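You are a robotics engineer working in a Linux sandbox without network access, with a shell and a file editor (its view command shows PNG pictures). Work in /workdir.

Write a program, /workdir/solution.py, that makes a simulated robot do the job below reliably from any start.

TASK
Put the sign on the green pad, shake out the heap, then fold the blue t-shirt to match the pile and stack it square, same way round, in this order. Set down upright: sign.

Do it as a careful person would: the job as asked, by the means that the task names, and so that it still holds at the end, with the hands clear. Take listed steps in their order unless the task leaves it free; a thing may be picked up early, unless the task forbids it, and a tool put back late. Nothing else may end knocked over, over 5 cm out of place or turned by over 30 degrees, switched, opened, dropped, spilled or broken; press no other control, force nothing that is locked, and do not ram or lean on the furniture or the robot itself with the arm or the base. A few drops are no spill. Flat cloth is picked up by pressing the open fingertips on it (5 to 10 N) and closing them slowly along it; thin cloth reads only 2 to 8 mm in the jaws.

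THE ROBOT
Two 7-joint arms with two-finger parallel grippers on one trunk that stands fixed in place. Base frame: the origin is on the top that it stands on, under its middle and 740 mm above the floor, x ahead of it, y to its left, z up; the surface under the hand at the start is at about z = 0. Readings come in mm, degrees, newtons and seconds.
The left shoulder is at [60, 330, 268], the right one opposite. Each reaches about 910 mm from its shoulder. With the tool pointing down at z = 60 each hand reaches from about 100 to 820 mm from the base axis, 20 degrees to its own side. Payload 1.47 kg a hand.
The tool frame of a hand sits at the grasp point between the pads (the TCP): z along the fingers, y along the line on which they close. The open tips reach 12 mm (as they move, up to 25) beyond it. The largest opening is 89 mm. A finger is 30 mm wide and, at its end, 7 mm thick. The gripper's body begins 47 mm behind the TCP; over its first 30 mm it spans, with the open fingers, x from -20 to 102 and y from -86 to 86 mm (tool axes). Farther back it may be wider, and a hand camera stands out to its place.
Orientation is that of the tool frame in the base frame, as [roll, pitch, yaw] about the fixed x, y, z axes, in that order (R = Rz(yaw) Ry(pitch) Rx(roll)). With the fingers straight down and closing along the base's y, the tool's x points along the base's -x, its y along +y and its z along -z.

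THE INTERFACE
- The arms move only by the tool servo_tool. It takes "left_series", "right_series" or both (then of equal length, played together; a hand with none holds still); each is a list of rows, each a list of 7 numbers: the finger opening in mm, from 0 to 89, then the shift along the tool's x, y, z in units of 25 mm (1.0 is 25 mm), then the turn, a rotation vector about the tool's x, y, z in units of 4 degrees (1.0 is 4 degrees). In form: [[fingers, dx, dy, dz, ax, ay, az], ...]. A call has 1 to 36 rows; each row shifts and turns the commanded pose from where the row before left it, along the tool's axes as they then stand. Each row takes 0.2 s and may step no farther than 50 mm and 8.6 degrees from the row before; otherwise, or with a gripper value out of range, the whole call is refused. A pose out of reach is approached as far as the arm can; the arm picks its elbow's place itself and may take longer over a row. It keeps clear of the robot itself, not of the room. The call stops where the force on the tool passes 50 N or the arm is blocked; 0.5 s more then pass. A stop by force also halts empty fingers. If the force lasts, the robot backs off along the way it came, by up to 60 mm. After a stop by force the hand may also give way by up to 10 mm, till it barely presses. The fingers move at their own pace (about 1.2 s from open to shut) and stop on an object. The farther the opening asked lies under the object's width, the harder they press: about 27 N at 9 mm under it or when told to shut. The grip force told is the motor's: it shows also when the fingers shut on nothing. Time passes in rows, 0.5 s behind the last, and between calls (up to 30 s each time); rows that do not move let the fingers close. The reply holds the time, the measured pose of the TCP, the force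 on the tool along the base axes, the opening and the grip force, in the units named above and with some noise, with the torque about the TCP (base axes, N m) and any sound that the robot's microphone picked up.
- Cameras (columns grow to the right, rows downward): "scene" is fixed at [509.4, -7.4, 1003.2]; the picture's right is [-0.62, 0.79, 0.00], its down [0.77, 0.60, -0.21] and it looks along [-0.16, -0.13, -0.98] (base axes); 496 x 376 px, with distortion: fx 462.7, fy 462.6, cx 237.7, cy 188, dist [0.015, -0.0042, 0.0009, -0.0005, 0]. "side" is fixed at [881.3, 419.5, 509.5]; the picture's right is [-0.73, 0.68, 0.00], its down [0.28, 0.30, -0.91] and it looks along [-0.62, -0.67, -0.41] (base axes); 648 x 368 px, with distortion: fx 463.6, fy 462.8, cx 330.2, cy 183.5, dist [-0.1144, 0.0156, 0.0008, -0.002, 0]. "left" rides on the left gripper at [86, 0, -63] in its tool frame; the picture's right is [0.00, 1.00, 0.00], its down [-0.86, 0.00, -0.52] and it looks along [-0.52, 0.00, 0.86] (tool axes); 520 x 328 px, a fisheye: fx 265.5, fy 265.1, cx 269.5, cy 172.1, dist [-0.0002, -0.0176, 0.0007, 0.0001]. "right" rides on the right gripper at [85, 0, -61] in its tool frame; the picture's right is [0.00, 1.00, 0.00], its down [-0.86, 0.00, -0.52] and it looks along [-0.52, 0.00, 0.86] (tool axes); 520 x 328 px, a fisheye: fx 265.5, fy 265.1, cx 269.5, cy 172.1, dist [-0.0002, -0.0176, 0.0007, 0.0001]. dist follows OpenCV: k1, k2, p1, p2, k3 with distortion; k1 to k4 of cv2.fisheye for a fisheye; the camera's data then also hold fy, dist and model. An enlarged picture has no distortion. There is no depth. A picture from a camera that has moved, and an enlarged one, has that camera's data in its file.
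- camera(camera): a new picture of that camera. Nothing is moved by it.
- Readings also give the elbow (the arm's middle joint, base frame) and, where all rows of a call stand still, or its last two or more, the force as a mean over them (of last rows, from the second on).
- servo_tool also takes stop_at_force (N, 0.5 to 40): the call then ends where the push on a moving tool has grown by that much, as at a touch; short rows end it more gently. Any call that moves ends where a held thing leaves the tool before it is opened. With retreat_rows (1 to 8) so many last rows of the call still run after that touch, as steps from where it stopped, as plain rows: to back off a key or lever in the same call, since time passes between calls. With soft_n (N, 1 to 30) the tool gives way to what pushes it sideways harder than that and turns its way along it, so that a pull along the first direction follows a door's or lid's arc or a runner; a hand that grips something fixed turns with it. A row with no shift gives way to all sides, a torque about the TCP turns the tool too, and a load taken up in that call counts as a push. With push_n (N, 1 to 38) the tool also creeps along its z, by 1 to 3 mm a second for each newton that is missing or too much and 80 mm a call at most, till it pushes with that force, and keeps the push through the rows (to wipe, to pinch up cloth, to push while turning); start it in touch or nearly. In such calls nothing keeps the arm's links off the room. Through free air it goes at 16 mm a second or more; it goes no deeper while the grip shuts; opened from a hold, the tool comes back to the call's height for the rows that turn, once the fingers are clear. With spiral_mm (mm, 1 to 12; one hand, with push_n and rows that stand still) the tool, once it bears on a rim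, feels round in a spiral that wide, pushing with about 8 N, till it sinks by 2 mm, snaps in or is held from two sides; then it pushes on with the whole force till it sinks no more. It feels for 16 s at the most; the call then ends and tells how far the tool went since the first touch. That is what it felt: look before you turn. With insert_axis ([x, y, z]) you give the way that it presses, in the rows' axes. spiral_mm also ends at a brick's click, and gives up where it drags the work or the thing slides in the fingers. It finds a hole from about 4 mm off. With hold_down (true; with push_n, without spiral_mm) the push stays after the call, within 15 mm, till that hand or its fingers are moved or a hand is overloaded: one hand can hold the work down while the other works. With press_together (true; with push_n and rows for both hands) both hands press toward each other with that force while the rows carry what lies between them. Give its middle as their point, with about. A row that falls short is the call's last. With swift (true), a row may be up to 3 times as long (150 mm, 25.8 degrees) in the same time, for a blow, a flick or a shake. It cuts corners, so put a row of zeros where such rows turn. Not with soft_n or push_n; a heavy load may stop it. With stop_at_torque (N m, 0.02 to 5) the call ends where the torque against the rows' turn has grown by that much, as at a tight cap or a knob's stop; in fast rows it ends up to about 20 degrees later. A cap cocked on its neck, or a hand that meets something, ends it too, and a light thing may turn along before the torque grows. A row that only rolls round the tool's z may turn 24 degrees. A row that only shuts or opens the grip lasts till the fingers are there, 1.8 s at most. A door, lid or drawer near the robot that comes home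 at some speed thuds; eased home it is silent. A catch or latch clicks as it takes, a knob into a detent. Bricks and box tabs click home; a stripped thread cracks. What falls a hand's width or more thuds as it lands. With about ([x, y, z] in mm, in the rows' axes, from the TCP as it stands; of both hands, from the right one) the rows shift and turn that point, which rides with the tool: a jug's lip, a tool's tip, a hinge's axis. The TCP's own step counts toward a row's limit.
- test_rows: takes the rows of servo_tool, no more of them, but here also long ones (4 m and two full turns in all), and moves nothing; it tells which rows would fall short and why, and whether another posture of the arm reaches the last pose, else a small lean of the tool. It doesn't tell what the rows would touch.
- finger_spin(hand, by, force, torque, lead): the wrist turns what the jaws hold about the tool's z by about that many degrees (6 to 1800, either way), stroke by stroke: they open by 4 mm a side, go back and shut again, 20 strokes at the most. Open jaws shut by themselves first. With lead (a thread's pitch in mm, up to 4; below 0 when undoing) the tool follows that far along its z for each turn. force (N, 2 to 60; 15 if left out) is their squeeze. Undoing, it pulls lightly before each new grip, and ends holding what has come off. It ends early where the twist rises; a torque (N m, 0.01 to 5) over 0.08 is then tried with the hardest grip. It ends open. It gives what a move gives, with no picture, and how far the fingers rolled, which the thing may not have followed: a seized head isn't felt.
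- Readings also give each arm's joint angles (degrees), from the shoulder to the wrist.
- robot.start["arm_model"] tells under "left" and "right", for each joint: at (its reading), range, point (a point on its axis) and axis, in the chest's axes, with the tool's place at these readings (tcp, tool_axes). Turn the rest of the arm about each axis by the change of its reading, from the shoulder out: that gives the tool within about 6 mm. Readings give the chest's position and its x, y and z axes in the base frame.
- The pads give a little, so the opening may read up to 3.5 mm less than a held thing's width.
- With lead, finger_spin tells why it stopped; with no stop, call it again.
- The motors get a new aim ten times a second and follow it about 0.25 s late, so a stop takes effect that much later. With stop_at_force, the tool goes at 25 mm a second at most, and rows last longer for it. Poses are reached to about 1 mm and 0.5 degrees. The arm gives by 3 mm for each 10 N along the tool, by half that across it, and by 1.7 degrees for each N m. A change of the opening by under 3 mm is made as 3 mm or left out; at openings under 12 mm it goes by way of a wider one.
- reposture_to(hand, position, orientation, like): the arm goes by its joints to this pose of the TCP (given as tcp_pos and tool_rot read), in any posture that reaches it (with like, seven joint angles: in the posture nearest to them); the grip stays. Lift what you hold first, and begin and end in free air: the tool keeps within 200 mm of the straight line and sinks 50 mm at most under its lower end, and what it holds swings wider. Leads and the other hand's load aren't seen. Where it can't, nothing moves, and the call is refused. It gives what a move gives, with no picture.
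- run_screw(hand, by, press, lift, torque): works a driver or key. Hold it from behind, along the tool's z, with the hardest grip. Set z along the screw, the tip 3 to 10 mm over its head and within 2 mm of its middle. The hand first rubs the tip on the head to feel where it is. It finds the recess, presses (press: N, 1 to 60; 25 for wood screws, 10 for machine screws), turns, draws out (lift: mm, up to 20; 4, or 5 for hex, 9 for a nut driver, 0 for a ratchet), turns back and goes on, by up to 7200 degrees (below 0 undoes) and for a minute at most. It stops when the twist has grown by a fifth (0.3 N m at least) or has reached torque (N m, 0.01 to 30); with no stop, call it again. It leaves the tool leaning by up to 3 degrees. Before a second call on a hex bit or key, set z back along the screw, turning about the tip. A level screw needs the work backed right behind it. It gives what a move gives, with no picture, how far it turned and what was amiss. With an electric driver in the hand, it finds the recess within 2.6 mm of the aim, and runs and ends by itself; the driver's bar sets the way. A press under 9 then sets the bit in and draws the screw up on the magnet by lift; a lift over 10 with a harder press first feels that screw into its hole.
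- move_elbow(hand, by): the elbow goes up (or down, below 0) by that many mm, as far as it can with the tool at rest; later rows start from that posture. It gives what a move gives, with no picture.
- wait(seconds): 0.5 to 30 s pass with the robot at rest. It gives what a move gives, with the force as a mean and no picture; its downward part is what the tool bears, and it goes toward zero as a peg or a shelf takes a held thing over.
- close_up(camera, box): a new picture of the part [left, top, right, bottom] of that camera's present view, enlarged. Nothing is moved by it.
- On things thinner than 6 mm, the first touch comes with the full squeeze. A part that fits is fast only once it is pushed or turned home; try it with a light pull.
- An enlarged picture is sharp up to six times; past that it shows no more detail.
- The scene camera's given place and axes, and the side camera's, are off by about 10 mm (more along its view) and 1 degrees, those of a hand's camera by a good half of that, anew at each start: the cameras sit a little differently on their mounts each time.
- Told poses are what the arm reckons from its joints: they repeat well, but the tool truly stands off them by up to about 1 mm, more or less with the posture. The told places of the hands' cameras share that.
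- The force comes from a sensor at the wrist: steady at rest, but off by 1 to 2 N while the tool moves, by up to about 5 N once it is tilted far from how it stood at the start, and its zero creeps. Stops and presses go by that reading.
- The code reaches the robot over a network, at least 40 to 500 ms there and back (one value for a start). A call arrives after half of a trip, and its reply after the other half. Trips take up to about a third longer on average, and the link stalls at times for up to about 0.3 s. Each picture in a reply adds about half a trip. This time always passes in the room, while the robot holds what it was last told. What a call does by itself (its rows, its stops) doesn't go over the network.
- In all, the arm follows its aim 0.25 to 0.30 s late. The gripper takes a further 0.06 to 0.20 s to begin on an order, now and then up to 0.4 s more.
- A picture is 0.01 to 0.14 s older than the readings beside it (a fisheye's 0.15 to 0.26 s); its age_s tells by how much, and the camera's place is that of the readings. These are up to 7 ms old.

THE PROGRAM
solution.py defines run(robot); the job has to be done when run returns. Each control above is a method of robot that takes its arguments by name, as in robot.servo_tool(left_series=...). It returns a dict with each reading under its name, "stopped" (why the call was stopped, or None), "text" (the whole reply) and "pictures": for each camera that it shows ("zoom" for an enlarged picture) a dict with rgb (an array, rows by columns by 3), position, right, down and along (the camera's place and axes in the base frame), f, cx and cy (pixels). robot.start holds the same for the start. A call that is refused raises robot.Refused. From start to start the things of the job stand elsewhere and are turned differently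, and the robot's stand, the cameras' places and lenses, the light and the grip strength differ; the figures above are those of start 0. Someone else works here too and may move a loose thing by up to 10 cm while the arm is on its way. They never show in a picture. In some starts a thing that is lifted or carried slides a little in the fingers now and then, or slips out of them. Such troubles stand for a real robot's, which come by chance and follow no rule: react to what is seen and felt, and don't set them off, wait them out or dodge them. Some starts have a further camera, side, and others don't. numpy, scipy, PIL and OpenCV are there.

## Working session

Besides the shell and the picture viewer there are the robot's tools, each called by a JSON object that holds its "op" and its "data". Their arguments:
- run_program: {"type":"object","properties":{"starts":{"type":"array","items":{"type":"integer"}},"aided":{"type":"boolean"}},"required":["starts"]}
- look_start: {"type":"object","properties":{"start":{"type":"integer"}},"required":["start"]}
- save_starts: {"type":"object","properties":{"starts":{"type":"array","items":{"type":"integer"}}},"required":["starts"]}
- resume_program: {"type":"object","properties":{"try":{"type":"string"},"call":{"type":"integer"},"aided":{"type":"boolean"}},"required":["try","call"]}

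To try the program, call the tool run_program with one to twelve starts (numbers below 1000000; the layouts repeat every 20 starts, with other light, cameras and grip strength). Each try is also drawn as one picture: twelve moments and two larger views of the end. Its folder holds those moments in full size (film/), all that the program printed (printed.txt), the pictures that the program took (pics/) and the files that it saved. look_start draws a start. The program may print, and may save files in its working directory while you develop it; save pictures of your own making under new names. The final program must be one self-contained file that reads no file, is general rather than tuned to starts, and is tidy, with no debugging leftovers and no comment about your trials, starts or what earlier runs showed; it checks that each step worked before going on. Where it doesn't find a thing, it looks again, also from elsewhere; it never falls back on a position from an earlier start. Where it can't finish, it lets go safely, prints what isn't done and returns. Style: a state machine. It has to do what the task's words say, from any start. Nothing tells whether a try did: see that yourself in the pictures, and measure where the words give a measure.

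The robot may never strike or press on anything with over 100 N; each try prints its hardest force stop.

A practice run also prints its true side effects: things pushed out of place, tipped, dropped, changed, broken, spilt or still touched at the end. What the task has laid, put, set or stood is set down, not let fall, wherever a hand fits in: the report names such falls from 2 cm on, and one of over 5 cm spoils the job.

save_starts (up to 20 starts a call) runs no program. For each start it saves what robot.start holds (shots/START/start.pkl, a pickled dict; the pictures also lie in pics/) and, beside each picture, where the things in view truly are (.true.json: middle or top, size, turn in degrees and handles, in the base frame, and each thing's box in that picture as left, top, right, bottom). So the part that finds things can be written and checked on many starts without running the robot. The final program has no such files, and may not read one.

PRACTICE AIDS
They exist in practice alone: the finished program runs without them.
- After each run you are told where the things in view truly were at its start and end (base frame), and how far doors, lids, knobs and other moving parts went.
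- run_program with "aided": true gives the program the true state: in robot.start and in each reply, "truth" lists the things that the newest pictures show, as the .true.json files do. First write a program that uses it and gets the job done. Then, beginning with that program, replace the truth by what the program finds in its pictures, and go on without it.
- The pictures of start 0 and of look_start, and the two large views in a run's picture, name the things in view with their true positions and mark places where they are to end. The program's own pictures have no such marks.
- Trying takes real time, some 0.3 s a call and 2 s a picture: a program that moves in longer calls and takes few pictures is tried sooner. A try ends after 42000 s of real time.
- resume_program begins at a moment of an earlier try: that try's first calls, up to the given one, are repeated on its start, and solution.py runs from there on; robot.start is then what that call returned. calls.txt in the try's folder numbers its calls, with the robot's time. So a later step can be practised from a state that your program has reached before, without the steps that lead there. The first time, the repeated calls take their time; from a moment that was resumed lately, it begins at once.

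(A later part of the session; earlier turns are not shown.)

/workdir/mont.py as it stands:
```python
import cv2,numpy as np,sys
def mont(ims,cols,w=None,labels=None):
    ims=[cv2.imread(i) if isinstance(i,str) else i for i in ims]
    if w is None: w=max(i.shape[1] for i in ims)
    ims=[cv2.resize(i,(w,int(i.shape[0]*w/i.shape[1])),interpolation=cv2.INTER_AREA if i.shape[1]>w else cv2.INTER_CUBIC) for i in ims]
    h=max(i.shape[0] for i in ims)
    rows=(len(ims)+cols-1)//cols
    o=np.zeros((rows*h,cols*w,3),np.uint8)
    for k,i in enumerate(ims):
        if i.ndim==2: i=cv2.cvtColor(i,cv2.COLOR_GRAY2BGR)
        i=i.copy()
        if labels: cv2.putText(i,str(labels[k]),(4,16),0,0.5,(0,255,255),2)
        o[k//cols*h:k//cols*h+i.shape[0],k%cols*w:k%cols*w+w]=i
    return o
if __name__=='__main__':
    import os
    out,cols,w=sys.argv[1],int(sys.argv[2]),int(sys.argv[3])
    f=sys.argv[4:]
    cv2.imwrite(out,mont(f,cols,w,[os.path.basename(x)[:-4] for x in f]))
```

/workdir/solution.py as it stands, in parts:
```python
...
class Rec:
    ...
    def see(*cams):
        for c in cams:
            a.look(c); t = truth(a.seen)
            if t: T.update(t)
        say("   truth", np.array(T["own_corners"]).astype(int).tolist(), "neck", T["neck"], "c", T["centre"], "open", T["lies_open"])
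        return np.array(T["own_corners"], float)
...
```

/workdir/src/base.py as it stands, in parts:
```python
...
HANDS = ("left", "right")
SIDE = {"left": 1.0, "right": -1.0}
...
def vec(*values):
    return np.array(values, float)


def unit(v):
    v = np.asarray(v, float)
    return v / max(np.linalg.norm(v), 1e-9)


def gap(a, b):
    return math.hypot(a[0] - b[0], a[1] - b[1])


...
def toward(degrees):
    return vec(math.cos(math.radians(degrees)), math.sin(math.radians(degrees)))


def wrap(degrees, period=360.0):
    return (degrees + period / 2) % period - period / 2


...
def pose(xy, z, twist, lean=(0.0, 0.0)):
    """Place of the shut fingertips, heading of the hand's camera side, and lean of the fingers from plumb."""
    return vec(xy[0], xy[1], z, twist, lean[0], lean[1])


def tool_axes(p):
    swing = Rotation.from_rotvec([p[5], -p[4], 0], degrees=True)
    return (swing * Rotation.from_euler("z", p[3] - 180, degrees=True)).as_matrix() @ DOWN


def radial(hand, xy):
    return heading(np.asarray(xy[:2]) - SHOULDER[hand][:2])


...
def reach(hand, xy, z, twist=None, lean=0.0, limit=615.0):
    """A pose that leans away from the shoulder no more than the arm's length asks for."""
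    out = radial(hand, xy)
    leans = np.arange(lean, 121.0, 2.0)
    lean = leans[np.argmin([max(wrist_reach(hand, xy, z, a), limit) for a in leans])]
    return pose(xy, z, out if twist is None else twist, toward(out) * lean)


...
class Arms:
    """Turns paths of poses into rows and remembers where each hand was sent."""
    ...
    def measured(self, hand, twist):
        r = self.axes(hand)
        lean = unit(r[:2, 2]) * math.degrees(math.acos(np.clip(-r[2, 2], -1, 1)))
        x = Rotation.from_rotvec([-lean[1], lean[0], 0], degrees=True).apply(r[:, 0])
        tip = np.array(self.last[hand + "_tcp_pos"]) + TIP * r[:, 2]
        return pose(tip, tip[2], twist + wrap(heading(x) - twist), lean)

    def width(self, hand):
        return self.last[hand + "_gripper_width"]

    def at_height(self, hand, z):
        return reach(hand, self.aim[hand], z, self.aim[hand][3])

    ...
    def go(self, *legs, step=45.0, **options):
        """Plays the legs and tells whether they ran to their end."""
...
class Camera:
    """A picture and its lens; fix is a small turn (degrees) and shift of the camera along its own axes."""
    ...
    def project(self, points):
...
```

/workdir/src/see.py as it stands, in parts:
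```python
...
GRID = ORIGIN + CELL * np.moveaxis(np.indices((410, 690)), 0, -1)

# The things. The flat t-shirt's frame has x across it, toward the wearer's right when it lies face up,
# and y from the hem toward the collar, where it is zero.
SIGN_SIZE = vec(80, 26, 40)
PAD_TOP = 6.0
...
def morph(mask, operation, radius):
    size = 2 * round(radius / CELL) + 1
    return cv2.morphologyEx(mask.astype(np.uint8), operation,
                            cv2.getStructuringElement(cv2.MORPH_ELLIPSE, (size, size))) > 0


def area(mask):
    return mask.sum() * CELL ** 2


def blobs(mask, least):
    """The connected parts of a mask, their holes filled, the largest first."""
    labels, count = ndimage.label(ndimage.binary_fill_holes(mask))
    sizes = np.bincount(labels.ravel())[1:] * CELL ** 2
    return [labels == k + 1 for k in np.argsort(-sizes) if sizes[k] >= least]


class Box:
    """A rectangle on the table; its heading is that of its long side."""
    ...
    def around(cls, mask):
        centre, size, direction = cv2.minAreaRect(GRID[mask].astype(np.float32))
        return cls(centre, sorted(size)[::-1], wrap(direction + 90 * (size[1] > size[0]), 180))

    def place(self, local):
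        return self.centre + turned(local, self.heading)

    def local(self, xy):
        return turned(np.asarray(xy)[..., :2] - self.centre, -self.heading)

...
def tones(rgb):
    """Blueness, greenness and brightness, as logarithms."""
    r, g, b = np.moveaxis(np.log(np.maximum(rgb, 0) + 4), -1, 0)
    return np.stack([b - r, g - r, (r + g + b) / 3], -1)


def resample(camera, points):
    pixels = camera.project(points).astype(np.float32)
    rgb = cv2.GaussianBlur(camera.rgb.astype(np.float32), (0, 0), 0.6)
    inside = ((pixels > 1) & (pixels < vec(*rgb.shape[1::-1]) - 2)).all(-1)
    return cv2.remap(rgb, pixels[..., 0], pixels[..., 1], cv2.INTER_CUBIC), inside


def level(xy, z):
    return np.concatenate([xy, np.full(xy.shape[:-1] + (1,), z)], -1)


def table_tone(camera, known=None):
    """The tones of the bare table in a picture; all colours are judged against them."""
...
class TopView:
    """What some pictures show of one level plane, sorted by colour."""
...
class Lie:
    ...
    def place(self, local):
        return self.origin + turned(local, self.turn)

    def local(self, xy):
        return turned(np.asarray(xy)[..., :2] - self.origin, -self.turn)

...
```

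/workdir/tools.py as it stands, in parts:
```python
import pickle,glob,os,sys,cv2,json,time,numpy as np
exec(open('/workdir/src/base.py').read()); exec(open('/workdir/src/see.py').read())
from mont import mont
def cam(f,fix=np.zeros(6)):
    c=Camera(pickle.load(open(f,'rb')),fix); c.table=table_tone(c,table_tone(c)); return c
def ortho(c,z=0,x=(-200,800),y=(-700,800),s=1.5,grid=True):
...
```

View /workdir/v/a.jpg

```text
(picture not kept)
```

```bash
cd /workdir; cat > /tmp/a.py <<'E'
exec(open('/workdir/tools.py').read())
a=ortho(cam('runs/006_start1/raw/034_left.pkl'),3,x=(130,660),y=(-300,550),s=.9)
b=ortho(Camera(pickle.load(open('runs/003_start3/raw/012_zoom.pkl','rb'))),8,x=(220,520),y=(-130,230),s=.45)
c=ortho(cam('runs/003_start4/raw/004_left.pkl'),8,x=(240,540),y=(-150,210),s=.45)
d=cv2.resize(pickle.load(open('shots/0/start.pkl','rb'))['pictures']['side']['rgb'][200:368,290:480,::-1],None,fx=4,fy=4,interpolation=cv2.INTER_CUBIC)
cv2.imwrite('v/a.jpg',mont([a,b,c,d],2,800))
E
python3 /tmp/a.py; cut -c1-200 runs/006_start1/log.txt | sed -n 1,26p
```

```text
   truth [[481, 28, 9], [378, -7, 1], [472, 122, 8], [461, -49, 1]] neck [280.0, 50.0, 4.0] c [386.0, 15.0, 41.0] open 0.12
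[at] real 44 t=6.4 n=3  | l [453, 106, 6, 51, 0, 0] F[-0.1, 0.1, 1.3] w50.0
[pinched] real 299 t=10.5 n=4  | l [454, 105, 6, 51, 0, 0] F[0.0, 0.3, 5.8] w4.3
[hung] real 533 t=15.6 n=5  | l [419, 57, 1017, -37, 92, -70] F[4.0, -0.8, -0.8] w4.1 | r [380, -480, 420, 60, 10, 80] F[2.5, -3.2, -1.0] w88.8
   truth [[358, 110, 269], [464, 66, 510], [407, 62, 1040], [396, 129, 346]] neck [522.0, 73.0, 687.0] c [427.0, 68.0, 626.0] open 0.07
   length 751.0 0
[laid] real 863 t=23.1 n=8  | l [420, 430, 319, 15, 0, 0] F[0.0, -0.3, -0.6] w3.6 | r [388, -95, 480, 36, 20, 15] F[-0.3, -1.6, 0.5] w88.8
   truth [[397, 44, 1], [409, 117, 36], [448, 434, 322], [451, 1, 1]] neck [411.0, 222.0, 54.0] c [407.0, 204.0, 73.0] open 0.22
[at] real 1070 t=27.4 n=12  | r [398, 74, 9, 90, 0, 0] F[-0.9, -0.7, 8.4] w50.4
[pinched] real 1267 t=31.6 n=13  | r [400, 75, 14, 90, 1, 0] F[1.8, 0.5, 6.3] w9.7
[diagonal] real 1537 t=35.9 n=14  | l [481, 431, 682, 15, 39, 9] F[3.1, -23.0, 1.2] w4.8 | r [481, -214, 678, 16, 36, 11] F[-1.9, 20.3, -0.8] w11.2
   truth [[490, -253, 493], [481, 65, 360], [499, 426, 701], [505, -238, 494]] neck [517.0, 101.0, 518.0] c [486.0, 19.0, 606.0] open 0.16
[diag laid] real 1751 t=40.5 n=17 stopped in row 11 (right hand): the held thing left the tool; the comm | l [367, 479, 124, 26, 0, 1] F[0.1, 0.0, 0.2] w2.8 | r [376, -251, 125, 19, 0, -1] F[0.5, -0.1
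   truth [[511, 364, 10], [564, 312, 6], [396, 484, 122], [503, 341, 18]] neck [473.0, 450.0, 13.0] c [394.0, 423.0, 25.0] open 0.23
   truth [[511, 364, 10], [564, 312, 6], [396, 484, 122], [503, 341, 18]] neck [473.0, 450.0, 13.0] c [393.0, 423.0, 25.0] open 0.23
[at] real 2191 t=52.0 n=24  | r [475, 342, 11, 0, 10, 16] F[0.4, -3.8, 7.0] w50.4
[pinched] real 2393 t=56.1 n=25  | r [474, 343, 10, 0, 10, 16] F[0.5, 0.2, 5.6] w7.1
[sleeves] real 2511 t=59.6 n=26  | l [480, 449, 759, 16, 52, 15] F[2.2, -2.1, 0.5] w2.8 | r [481, -224, 759, 14, 52, 13] F[0.2, -0.3, 0.1] w6.9
[stretched] real 2636 t=62.6 n=27 stopped in row 11 (left hand): the force on the tool changed by as muc | l [480, 486, 760, 16, 52, 15] F[2.2, -4.3, 0.9] w3.2 | r [480, -262, 760, 13, 53, 12] F[-0.5,
   span 747.7903818491537
   truth [[520, -242, 778], [433, 23, 461], [493, 469, 781], [493, -82, 339]] neck [502.0, 276.0, 448.0] c [480.0, 86.0, 616.0] open 0.15
[sl laid] real 2915 t=69.9 n=31 stopped in row 16 (left hand): the force on the tool passed its limit  | l [539, 483, 3, 20, 1, 0] F[-2.5, -3.3, 9.4] w3.2 | r [518, -254, 7, 11, 0, 0] F[-0.9, 1.5, 3.4
   truth [[532, -268, 9], [260, 34, 32], [562, 460, 29], [253, -74, 1]] neck [310.0, 275.0, 2.0] c [421.0, 90.0, 8.0] open 0.5
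[at] real 3089 t=82.7 n=37  | l [285, 13, 3, -45, 0, 0] F[0.1, 1.8, 10.4] w50.4 | r [552, -246, 4, 45, 0, 0] F[0.1, -0.2, 0.5] w49.6
[pinched] real 3299 t=87.2 n=38  | l [285, 14, 6, -45, 0, 0] F[0.2, 0.3, 6.3] w8.0 | r [552, -245, 0, 45, 0, 0] F[-0.1, 0.2, 4.8] w0.0
[at] real 3579 t=92.5 n=40  | r [561, -240, 2, -45, 0, 0] F[-0.1, -0.5, 0.1] w49.6
```

View /workdir/v/a.jpg

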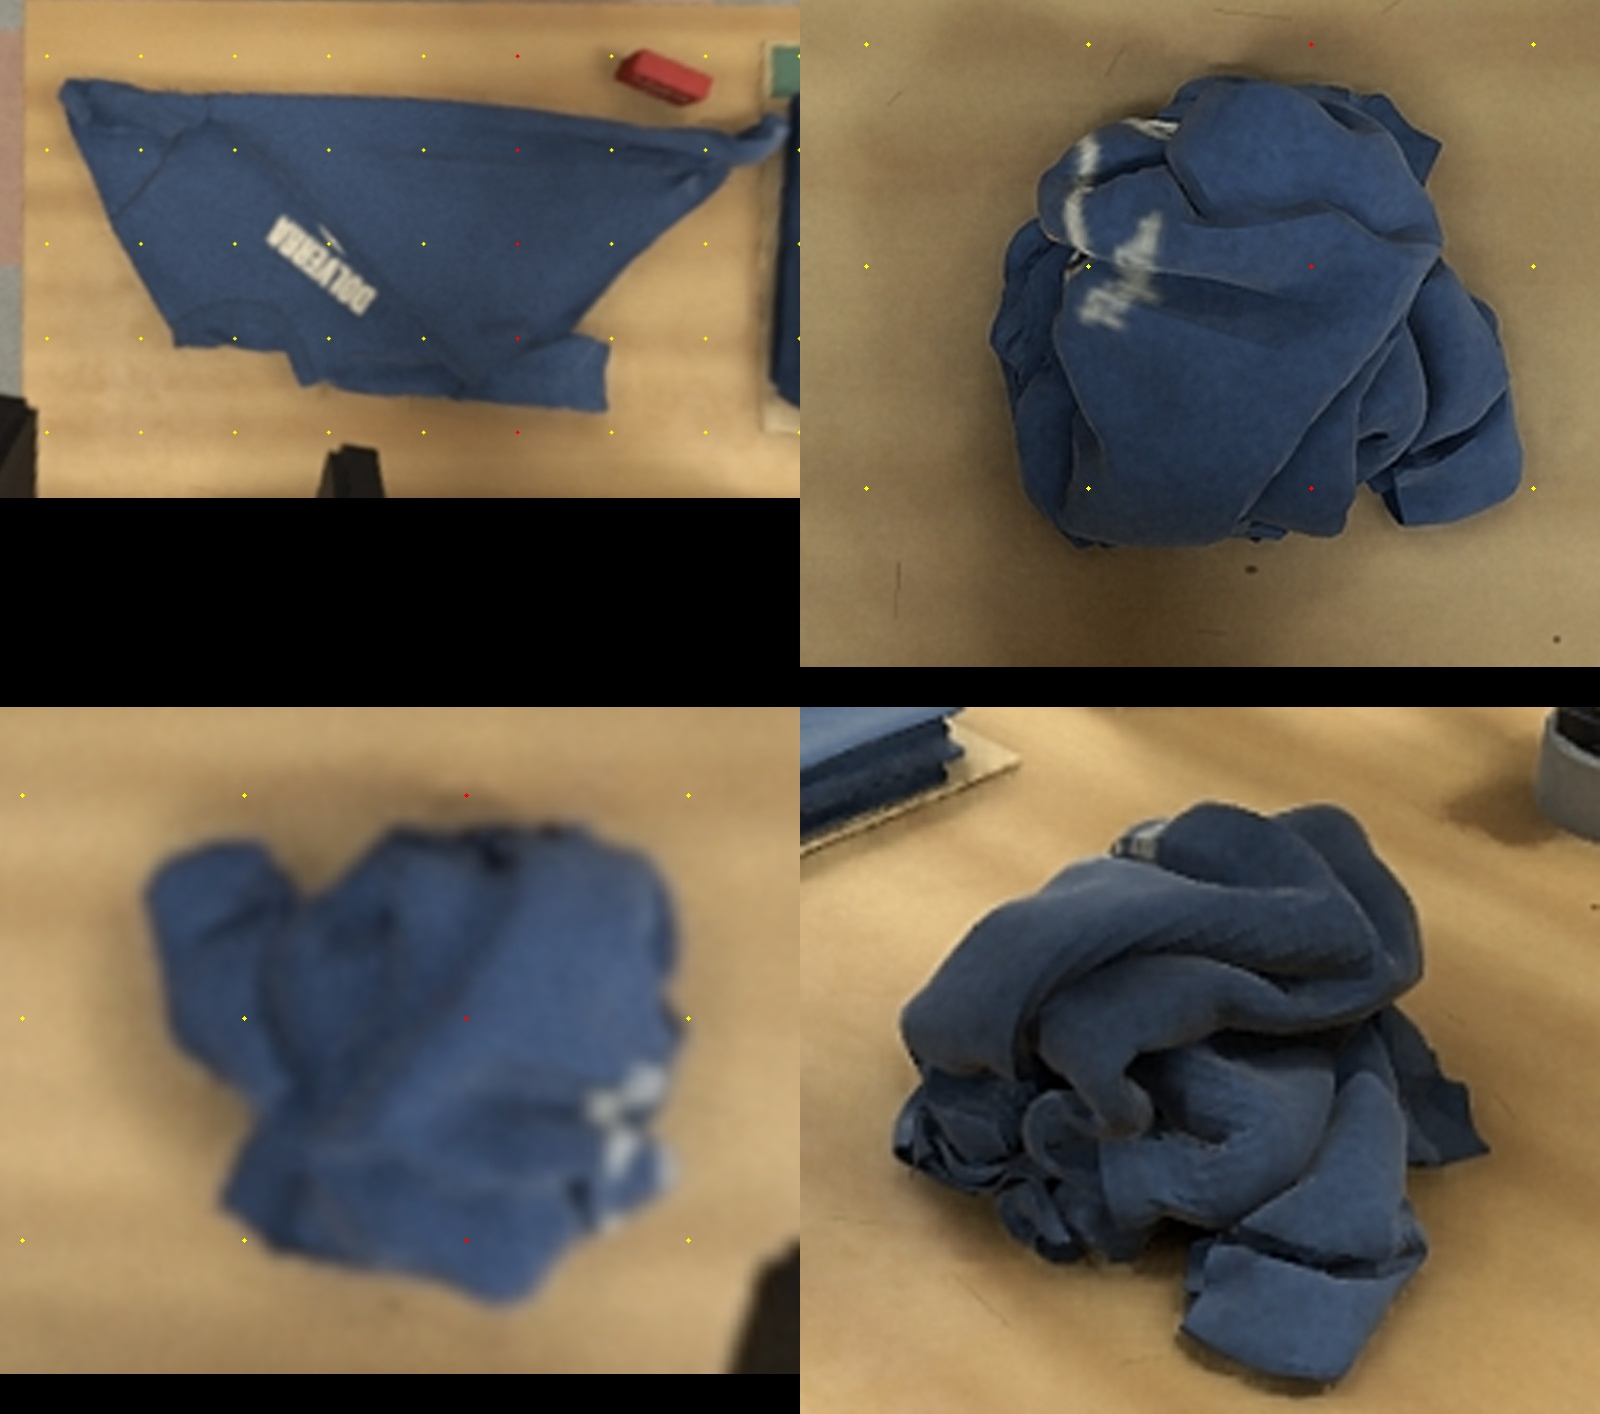

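```bash
cd /workdir; python3 - <<'E'
s=open('src/see.py').read()
s=s.replace("toward the wearer's right when it lies face up","toward the wearer's left when it lies face up")
s+='''
class Eyes:
    """The hands' cameras, and what is learnt about their mounts."""

    def __init__(self, arms):
        self.arms = arms
        self.fix = {h: np.zeros(6) for h in HANDS}
        self.table = {h: None for h in HANDS}
        self.mount = {}
        for h in HANDS:
            camera, r = Camera(arms.robot.start["pictures"][h]), arms.axes(h)
            self.mount[h] = (r.T @ (camera.pos - arms.aim[h][:3]), camera.axes @ r)

    def camera(self, hand, picture):
        camera = Camera(picture, self.fix[hand])
        if self.table[hand] is None:
            self.table[hand] = table_tone(camera)
        camera.table = table_tone(camera, self.table[hand])
        return camera

    def look(self, hand):
        return self.camera(hand, self.arms.robot.camera(camera=hand)["pictures"][hand])

    def look_from(self, poses, *before):
        self.arms.go(*before, {**poses, "step": 110}, {"rows": 2})
        return [self.look(h) for h in poses]

    def over(self, hand, xy, z=520.0):
        """A pose from which the camera looks down on a place, clear of the fingers."""
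        return reach(hand, np.asarray(xy[:2]) - toward(radial(hand, xy)) * 45, z, lean=24)

    def aimed(self, hand, place, twist, target, aside):
        """The pose at a place that shows a target at a given offset from the picture's middle."""
        offset, axes = self.mount[hand]

        def miss(lean):
            r = tool_axes(pose(place, place[2], twist, lean))
            return axes @ r.T @ unit(target - place - r @ offset) - unit([*aside, 1])
        return pose(place, place[2], twist, optimize.least_squares(miss, toward(twist) * 30).x)

    def calibrate(self, shots, spot):
        """Finds how the cameras sit on their mounts from many views of one spot; returns the spot's place."""
        seen = [(h, camera.picture, camera.project(found)) for h, camera in shots
                for found in [orange_spot(camera, spot)] if found is not None]
        spread = np.tile(vec(0.5, 0.5, 0.5, 4, 4, 4), 2)

        def misses(x):
            fix = dict(zip(HANDS, x[3:].reshape(2, 6)))
            return np.concatenate([x[3:] / spread] + [(Camera(picture, fix[h]).project(x[:3]) - pixel) / 0.5
                                                      for h, picture, pixel in seen])
        if len(seen) < 6:
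            return None
        x = optimize.least_squares(misses, np.append(spot, np.zeros(12)), loss="soft_l1", f_scale=3).x
        self.fix = dict(zip(HANDS, x[3:].reshape(2, 6)))
        say("calib", len(seen), x.round(2).tolist(), np.abs(misses(x)[12:]).max() * .5, np.std(misses(x)[12:]) * .5)  # dev
        return x[:3]


def orange_spot(camera, near, within=60):
    """The middle of the print's orange spot, on the level of the point near which it is sought."""
    patch = near[:2] + np.moveaxis(np.indices((2 * within + 1,) * 2), 0, -1) - within
    rgb, inside = resample(camera, level(patch, near[2]))
    t = tones(rgb) - camera.table
    labels, count = ndimage.label(inside & (t[..., 0] < 0.1))
    warm = rgb[..., 0] - rgb[..., 2]
    for k in 1 + np.argsort(-np.bincount(labels.ravel())[1:]):
        spot = labels == k
        halo = ndimage.binary_dilation(spot, iterations=7)
        rim = ndimage.binary_dilation(halo, iterations=3) & ~halo
        if 150 < spot.sum() < 2000 and inside[rim].all() and (t[rim, 0] > 0.6).mean() > 0.85:
            weight = np.clip((warm[halo] - np.median(warm[rim])) / (warm[spot].max() - np.median(warm[rim])), 0.25, 0.75)
            return np.append(np.average(patch[halo], 0, weight - 0.25), near[2])
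    return None

'''
open('src/see.py','w').write(s)
E
cat > src/job.py <<'E'

class GiveUp(Exception):
    pass


class Job:
    """Each state is a method that returns the next state."""

    def __init__(self, robot):
        self.arms = Arms(robot)
        self.eyes = Eyes(self.arms)
        self.visits = {}
        self.todo = ["put the sign on the pad", "shake out the heap", "fold the t-shirt", "stack it on the pile"]
        self.pile = self.pad = self.sign = None
        self.pile_top = 45.0
        self.far_edge = None

    # Finding things

    def survey(self):
        n = self.visits["survey"] - 1
        cameras = self.eyes.look_from({"left": reach("left", (340 + 50 * n, 200 - 70 * n), 560, 0, 25),
                                       "right": reach("right", (340 + 50 * n, -380 + 70 * n), 560, 0, 25)})
        if not self.find_pile(cameras):
            return self.survey
        spot = orange_spot(cameras[1], np.append(self.pile.centre, self.pile_top), 130)
        if spot is not None:
            shots = list(zip(HANDS, cameras))
            for views in CALIBRATION_VIEWS:
                poses = {h: self.eyes.aimed(h, spot + offset, twist, spot, aside)
                         for h, (offset, twist, aside) in zip(HANDS, views)}
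                shots += zip(HANDS, self.eyes.look_from(poses))
            spot = self.eyes.calibrate(shots, spot)
            if spot is not None:
                self.pile_top = spot[2]
        cameras = self.eyes.look_from({"left": self.eyes.over("left", (420, 200)),
                                       "right": self.eyes.over("right", self.pile.place((40, 0)), 430)})
        if not self.find_pile(cameras[1:]):
            return self.survey
        bare = morph(TopView(cameras, 0).bare, cv2.MORPH_OPEN, 10)
        table = blobs(bare, 1e5)[0]
        self.far_edge = np.median([GRID[table[:, k], k, 0].max() for k in np.flatnonzero(table.sum(0) > 200)])
        say("far edge", self.far_edge)  # dev
        return self.fetch_sign

    def find_pile(self, cameras):
        """The green pad, and the pile: the blue rectangle next to it."""
        pads = [Box.around(m) for m in blobs(TopView(cameras, PAD_TOP).green, 2500)]
        piles = [(Box.around(m), m) for m in blobs(morph(TopView(cameras, self.pile_top - 6).blue, cv2.MORPH_OPEN, 12), 6e4)]
        pairs = [(gap(pad.centre, pile.centre), pad, pile, mask) for pad in pads for pile, mask in piles
                 if pad.size[0] < 200 and area(mask) > 0.8 * pile.size.prod()]
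        if not pairs:
            return False
        _, self.pad, self.pile, mask = min(pairs, key=lambda pair: pair[0])
        say("pad", self.pad.centre.round(), self.pad.size.round(), round(self.pad.heading, 1), "pile", self.pile.centre.round(), self.pile.size.round(), round(self.pile.heading, 1))  # dev
        return True

    def find_sign(self, cameras, base=0.0):
        """The sign's footprint: where it shows both at the level of its foot and at that of its top."""
        low, high = (morph(TopView(cameras, base + z).red, cv2.MORPH_CLOSE, 6) for z in (2, SIGN_SIZE[2] - 2))
        masks = blobs(ndimage.binary_fill_holes(low) & ndimage.binary_fill_holes(high), 600)
        boxes = [box for box in map(Box.around, masks) if box.size[0] < 130]
        say("sign", [(b.centre.round(), b.size.round(), round(b.heading, 1)) for b in boxes])  # dev
        return min(boxes, key=lambda box: np.abs(box.size - SIGN_SIZE[:2]).sum(), default=None)

    # The sign

    def fetch_sign(self):
        arms, n = self.arms, self.visits["fetch_sign"] - 1
        if self.sign is None:
            self.sign = self.find_sign(self.eyes.look_from({"right": self.eyes.over("right", (520, -180 + 120 * wrap(n, 3)))}))
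            if self.sign is None:
                return self.fetch_sign
        twist = 80 + wrap(self.sign.heading - 80, 180)
        camera, = self.eyes.look_from({"right": reach("right", self.sign.centre, 150, twist), "grip": {"right": 70}}
                                      ) if False else self.hover(self.sign.centre, twist)
        before, self.sign = self.sign, self.find_sign([camera])
        if self.sign is None or gap(self.sign.centre, before.centre) > 25:
            return self.fetch_sign
        twist += wrap(self.sign.heading - twist, 180)
        arms.go({"right": reach("right", self.sign.centre, 52, twist), "step": 50}, {"rows": 1})
        if arms.go({"right": reach("right", self.sign.centre, GRASP_HEIGHT, twist)}, step=6, stop_at_force=6):
            arms.go({"grip": {"right": SIGN_SIZE[1] - 7}})
            if self.holds_sign():
                return self.place_sign
        return self.leave_sign(70)

    def hover(self, xy, twist):
        self.arms.go({"right": reach("right", xy, 160, twist), "grip": {"right": 70}, "step": 110}, {"rows": 3})
        return [self.eyes.look("right")]

    def holds_sign(self):
        return self.arms.last["right_grasp_force"] > 5 and abs(self.arms.width("right") - SIGN_SIZE[1] + 1) < 5

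    def place_sign(self):
        arms = self.arms
        away = toward(self.pad.heading + 90)
        away *= np.sign(away @ (self.pad.centre - self.pile.centre))
        goal, now = self.pad.centre + 6 * away, arms.aim["right"]
        twist, z = now[3] + wrap(self.pad.heading - now[3], 180), GRASP_HEIGHT + PAD_TOP + 9
        lane = self.pad.place((np.clip(self.pad.local(now)[0], -130, 130), 0)) + 20 * away
        if arms.go({"right": arms.at_height("right", z), "step": 10}, {"right": reach("right", lane, z, twist)},
                   {"right": reach("right", goal + 14 * away, z, twist)}, {"right": reach("right", goal, z, twist)},
                   step=25) and self.holds_sign():
            arms.go({"right": arms.at_height("right", z - 16)}, step=2, stop_at_force=2.5)
        return self.leave_sign(SIGN_SIZE[1] + 9)

    def leave_sign(self, opening):
        arms = self.arms
        arms.go({"grip": {"right": opening}, "rows": 4}, {"right": arms.at_height("right", 75), "step": 25})
        return self.check_sign

    def check_sign(self):
        now = self.arms.aim["right"]
        cameras = self.hover(now, now[3])
        self.sign = self.find_sign(cameras, PAD_TOP * (gap(now, self.pad.centre) < 60))
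        if self.sign is None or (np.abs(self.pad.local(self.sign.centre)) > self.pad.size / 2 - [35, 11]).any():
            return self.fetch_sign
        if abs(self.sign.size[1] - SIGN_SIZE[1]) < 8:
            self.todo.remove("put the sign on the pad")
        return self.study


GRASP_HEIGHT = 15.0
CALIBRATION_VIEWS = (
    (((-100, 430, 330), 20, (0.5, -0.1)), ((-20, 0, 440), 50, (0.4, -0.1))),
    (((-40, 450, 470), -20, (0.7, -0.2)), ((-100, -170, 240), 20, (-0.5, -0.2))),
    (((-40, 430, 400), -45, (0.0, 0.0)), ((-20, 0, 160), 0, (0.0, -0.2))),
    (((40, 340, 240), -60, (0.5, -0.2)), ((-30, -40, 260), -55, (-0.4, 0.0))),
    (((20, 420, 270), -115, (-0.4, -0.1)), ((0, 20, 330), -100, (0.5, -0.2))),
)
E
python3 - <<'E'
s=open('/workdir/src/job.py').read()
a=s.index('        camera, = self.eyes.look_from({"right": reach("right", self.sign.centre, 150')
b=s.index('        before, self.sign')
s=s[:a]+s[b:].replace('self.find_sign([camera])','self.find_sign(self.hover(self.sign.centre, twist))',1)
open('/workdir/src/job.py','w').write(s)
E
cat > src/dev.py <<'E'

import pickle, os, sys, re, json, time
T0 = time.time()
START = int(re.search(r"start(\d+)", os.getcwd()).group(1)) if "start" in os.getcwd() else 0
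MOCK = os.getcwd().startswith("/tmp")
class Rec:
    """records every call for development"""
    def __init__(self, robot, limit=1e9):
        self._r = robot; self.start = robot.start; self.Refused = robot.Refused; self.log = []; self.limit = limit
        self._save("start", {}, robot.start)
    def _save(self, name, kw, r):
        self.log.append((name, kw, {k: ({c: {a: b for a, b in p.items() if a != "rgb"} for c, p in v.items()} if k == "pictures" else v) for k, v in r.items()}, time.time() - T0))
        pickle.dump(self.log, open("rec.pkl", "wb"))
        for c, p in r.get("pictures", {}).items():
            os.makedirs("raw", exist_ok=True)
            pickle.dump(p, open(f"raw/{len(self.log)-1:03d}_{c}.pkl", "wb"))
        for t in r.get("truth", None) or []:
            if name == "camera" and t.get("name", "").startswith("blue"):
                say(f"   #{len(self.log)-1} truth", np.array(t["own_corners"]).astype(int).tolist(), "neck", np.array(t["neck"]).astype(int).tolist(), "top", t["top_z"], "open", t["lies_open"])
    def __getattr__(self, name):
        if name.startswith("__"): raise AttributeError(name)
        def f(**kw):
            if time.time() - T0 > self.limit or os.path.exists("/workdir/STOP"): raise TimeoutError
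            r = getattr(self._r, name)(**kw); self._save(name, kw, r); return r
        return f
LOGF = open("log.txt", "w")
def say(*x):
    print(*x, file=LOGF, flush=True)
def log(a, tag, hands=HANDS):
    r = a.last
    say(f" #{len(a.robot.log)-1} {sys._getframe(2).f_code.co_name} real {time.time()-T0:.0f} t={r.get('time')}", (r.get('stopped') or '')[:70], *[l[:230] for l in r["text"].split("\n") if "reach" in l or "sound" in l],
        *[f"| {h[0]} {a.measured(h, a.aim[h][3]).round().astype(int).tolist()} F{r.get(h+'_force')} w{r.get(h+'_gripper_width')}" for h in hands])
def keep(job, name):
    os.makedirs("states", exist_ok=True)
    d = {k: v for k, v in job.__dict__.items() if k not in ("arms", "eyes")}
    plain = lambda v: ("Box", v.centre, v.size, v.heading) if isinstance(v, Box) else v
    pickle.dump(dict(job={k: plain(v) for k, v in d.items() if not isinstance(v, (Lie, Cloth))}, aim=job.arms.aim, grip=job.arms.grip, fix=job.eyes.fix, table=job.eyes.table, mount=job.eyes.mount),
                open(f"states/{len(job.arms.robot.log)-1:03d}_{name}.pkl", "wb"))
def restore(robot, path):
    s = pickle.load(open(path, "rb"))
    job = Job.__new__(Job); job.arms = Arms(robot); job.eyes = Eyes.__new__(Eyes); job.eyes.arms = job.arms
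    job.__dict__.update({k: Box(*v[1:]) if isinstance(v, tuple) and v and isinstance(v[0], str) and v[0] == "Box" else v for k, v in s["job"].items()})
    job.arms.aim, job.arms.grip = s["aim"], s["grip"]
    job.eyes.fix, job.eyes.table, job.eyes.mount = s["fix"], s["table"], s["mount"]
    return job
def drive(job, state, stop=()):
    while state and state.__name__ not in stop:
        name = state.__name__
        job.visits[name] = job.visits.get(name, 0) + 1
        say("==", name, job.visits[name]); keep(job, name)
        if job.visits[name] > 7: break
        state = state()
E
cat > mk.sh <<'E'
#!/bin/bash
cd /workdir; cat src/base.py src/see.py src/job.py src/dev.py "$@" > solution.py; python3 -m py_compile solution.py
E
cat > e5.py <<'E'
def run(robot):
    robot = Rec(robot, 900)
    job = Job(robot); a = job.arms
    def study(): pass
    job.study = study
    drive(job, job.survey, ("study",))
    def pair(c, z, turn, half, tw, lean=(0, 0), extra=0):
        u = toward(turn)
        out = {}
        for h, t, l in zip(HANDS, tw, lean):
            xy = vec(*c) + SIDE[h] * half * u
            p = reach(h, xy, z, t + turn, l, 625)
            p[4:] -= SIDE[h] * u * extra
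            out[h] = p
        return out
    half, tw, extra, lean = [(98, (-155, 25), 0, 0), (113, (-180, 0), 0, 50), (98, (-180, 0), 12, 30), (98, (0, 0), 0, 30), (98, (-45, -45), 0, 60), (85, (-155, 25), 8, 70)][START % 6]
    say("variant", half, tw, extra, lean)
    a.go({h: a.at_height(h, 400) for h in HANDS}, {**pair((426, 30), 400, 0, 200, tw), "grip": {h: 50 for h in HANDS}}, step=100)
    a.go(pair((426, 30), 200, 0, half, tw, extra=extra), step=60); a.look = None
    robot.camera(camera="side")
    a.go({"grip": {h: 0 for h in HANDS}})
    a.go(pair((426, 160), 330, 0, half, tw, extra=extra), step=60)
    a.go(pair((426, 100), 460, 0, half, tw, extra=extra), step=60)
    a.go(pair((400, -100), 460, 30, half, tw, (lean / 3, 0), extra), pair((330, -300), 460, 65, half, tw, (lean * .7, 0), extra), step=60)
    for x in (260, 220, 185):
        a.go(pair((x, -418), 450, 90, half, tw, (lean, 0), extra), step=60)
    robot.camera(camera="side")
    a.go(pair((370, -418), 260, 90, half, tw, (lean / 2, 0), extra), step=60)
    a.go(pair((555, -418), 85, 90, half, tw, extra=extra), step=60)
    robot.camera(camera="side")
    a.go({h: a.at_height(h, 300) for h in HANDS}, step=60)
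    a.go({"left": reach("left", (330, 330), 300, -90), "right": reach("right", (330, -220), 300, 0)}, step=100)
    for xl, xr, ln in ((235, 205, 0), (220, 190, -15)):
        a.go({"left": pose((xl, 335), 30, -90, (ln, 0)), "right": pose((xr, -215), 30, 0, toward(38) * ln)}, step=60)
    a.go({"left": reach("left", (210, 450), 500, 30), "right": reach("right", (210, -230), 500, 0)}, step=80)
    a.go({"left": reach("left", (180, 450), 500, 30), "right": reach("right", (180, -230), 500, 0)}, step=80)
    a.go({"left": pose((140, 450), 500, 30, (-30, 0)), "right": pose((140, -230), 500, 0, (-30, 0))}, step=80)
E
./mk.sh e5.py
cat > /tmp/a.py <<'E'
import os; os.chdir('/tmp')
exec(open('/workdir/solution.py').read())
def cam(f):
    c=Camera(pickle.load(open(f,'rb'))); c.table=table_tone(c,table_tone(c)); return c
LOGF=sys.stdout
for s in (4,5,6,7,8,9,12,17):
    cs=[cam(f'/workdir/runs/003_start{s}/raw/{n}.pkl') for n in ('004_left','005_right')]
    j=Job.__new__(Job); j.pile_top=45
    j.find_pile(cs); j.find_sign(cs[1:]); print(orange_spot(cs[1],np.append(j.pile.centre,45),130), orange_spot(cs[0],np.append(j.pile.centre,45),130))
    bare = morph(TopView(cs, 0).bare, cv2.MORPH_OPEN, 10); table = blobs(bare, 1e5)[0]
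    print(np.median([GRID[table[:, k], k, 0].max() for k in np.flatnonzero(table.sum(0) > 200)]))
E
python3 /tmp/a.py
```

```text
pad [ 591. -330.] [126.  50.] -87.9 pile [ 387. -411.] [362. 286.] 0.0
sign [(array([ 604., -128.]), array([76., 23.]), -82.9)]
[ 443.02981284 -409.07456441   45.        ] None
670.0
pad [ 589. -353.] [122.  50.] -90.0 pile [ 387. -431.] [358. 286.] 0.0
sign [(array([ 581., -156.]), array([75., 23.]), -68.6)]
[ 442.93438251 -428.60073801   45.        ] [ 439.01493058 -429.43904381   45.        ]
670.0
pad [ 589. -344.] [124.  50.] -90.0 pile [ 386. -421.] [360. 286.] 0.0
sign [(array([ 585., -158.]), array([76., 23.]), -65.2)]
[ 442.62916271 -420.44737882   45.        ] [ 441.17867536 -412.21894907   45.        ]
666.0
pad [ 583. -349.] [122.  46.] -90.0 pile [ 379. -422.] [358. 284.] 0.0
sign [(array([ 593., -178.]), array([76., 22.]), -64.4)]
[ 434.44920637 -423.40492467   45.        ] [ 436.56726483 -406.35741727   45.        ]
662.0
pad [ 589. -348.] [124.  48.] 88.5 pile [ 382. -413.] [358. 286.] -0.8
sign [(array([ 555., -155.]), array([75., 24.]), 74.7)]
[ 437.02633768 -417.74624651   45.        ] [ 437.98216788 -397.92575762   45.        ]
656.0
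pad [ 573. -332.] [120.  46.] -90.0 pile [ 371. -411.] [358. 282.] 0.0
sign [(array([ 578., -148.]), array([73., 22.]), -83.3)]
[ 427.83723616 -409.03543249   45.        ] [ 433.96336442 -403.9800874    45.        ]
654.0
pad [ 588. -321.] [123.  46.] -87.5 pile [ 384. -405.] [360. 282.] 0.0
sign [(array([ 586., -171.]), array([73., 23.]), -80.5)]
[ 442.43687974 -400.25282817   45.        ] [ 448.49633065 -408.04864867   45.        ]
656.0
pad [ 596. -322.] [123.  48.] -85.4 pile [ 401. -406.] [352. 279.] 5.2
sign [(array([ 573., -128.]), array([72., 22.]), -90.0)]
[ 454.60020014 -405.69213048   45.        ] [ 446.9792523  -400.68819183   45.        ]
666.0
```

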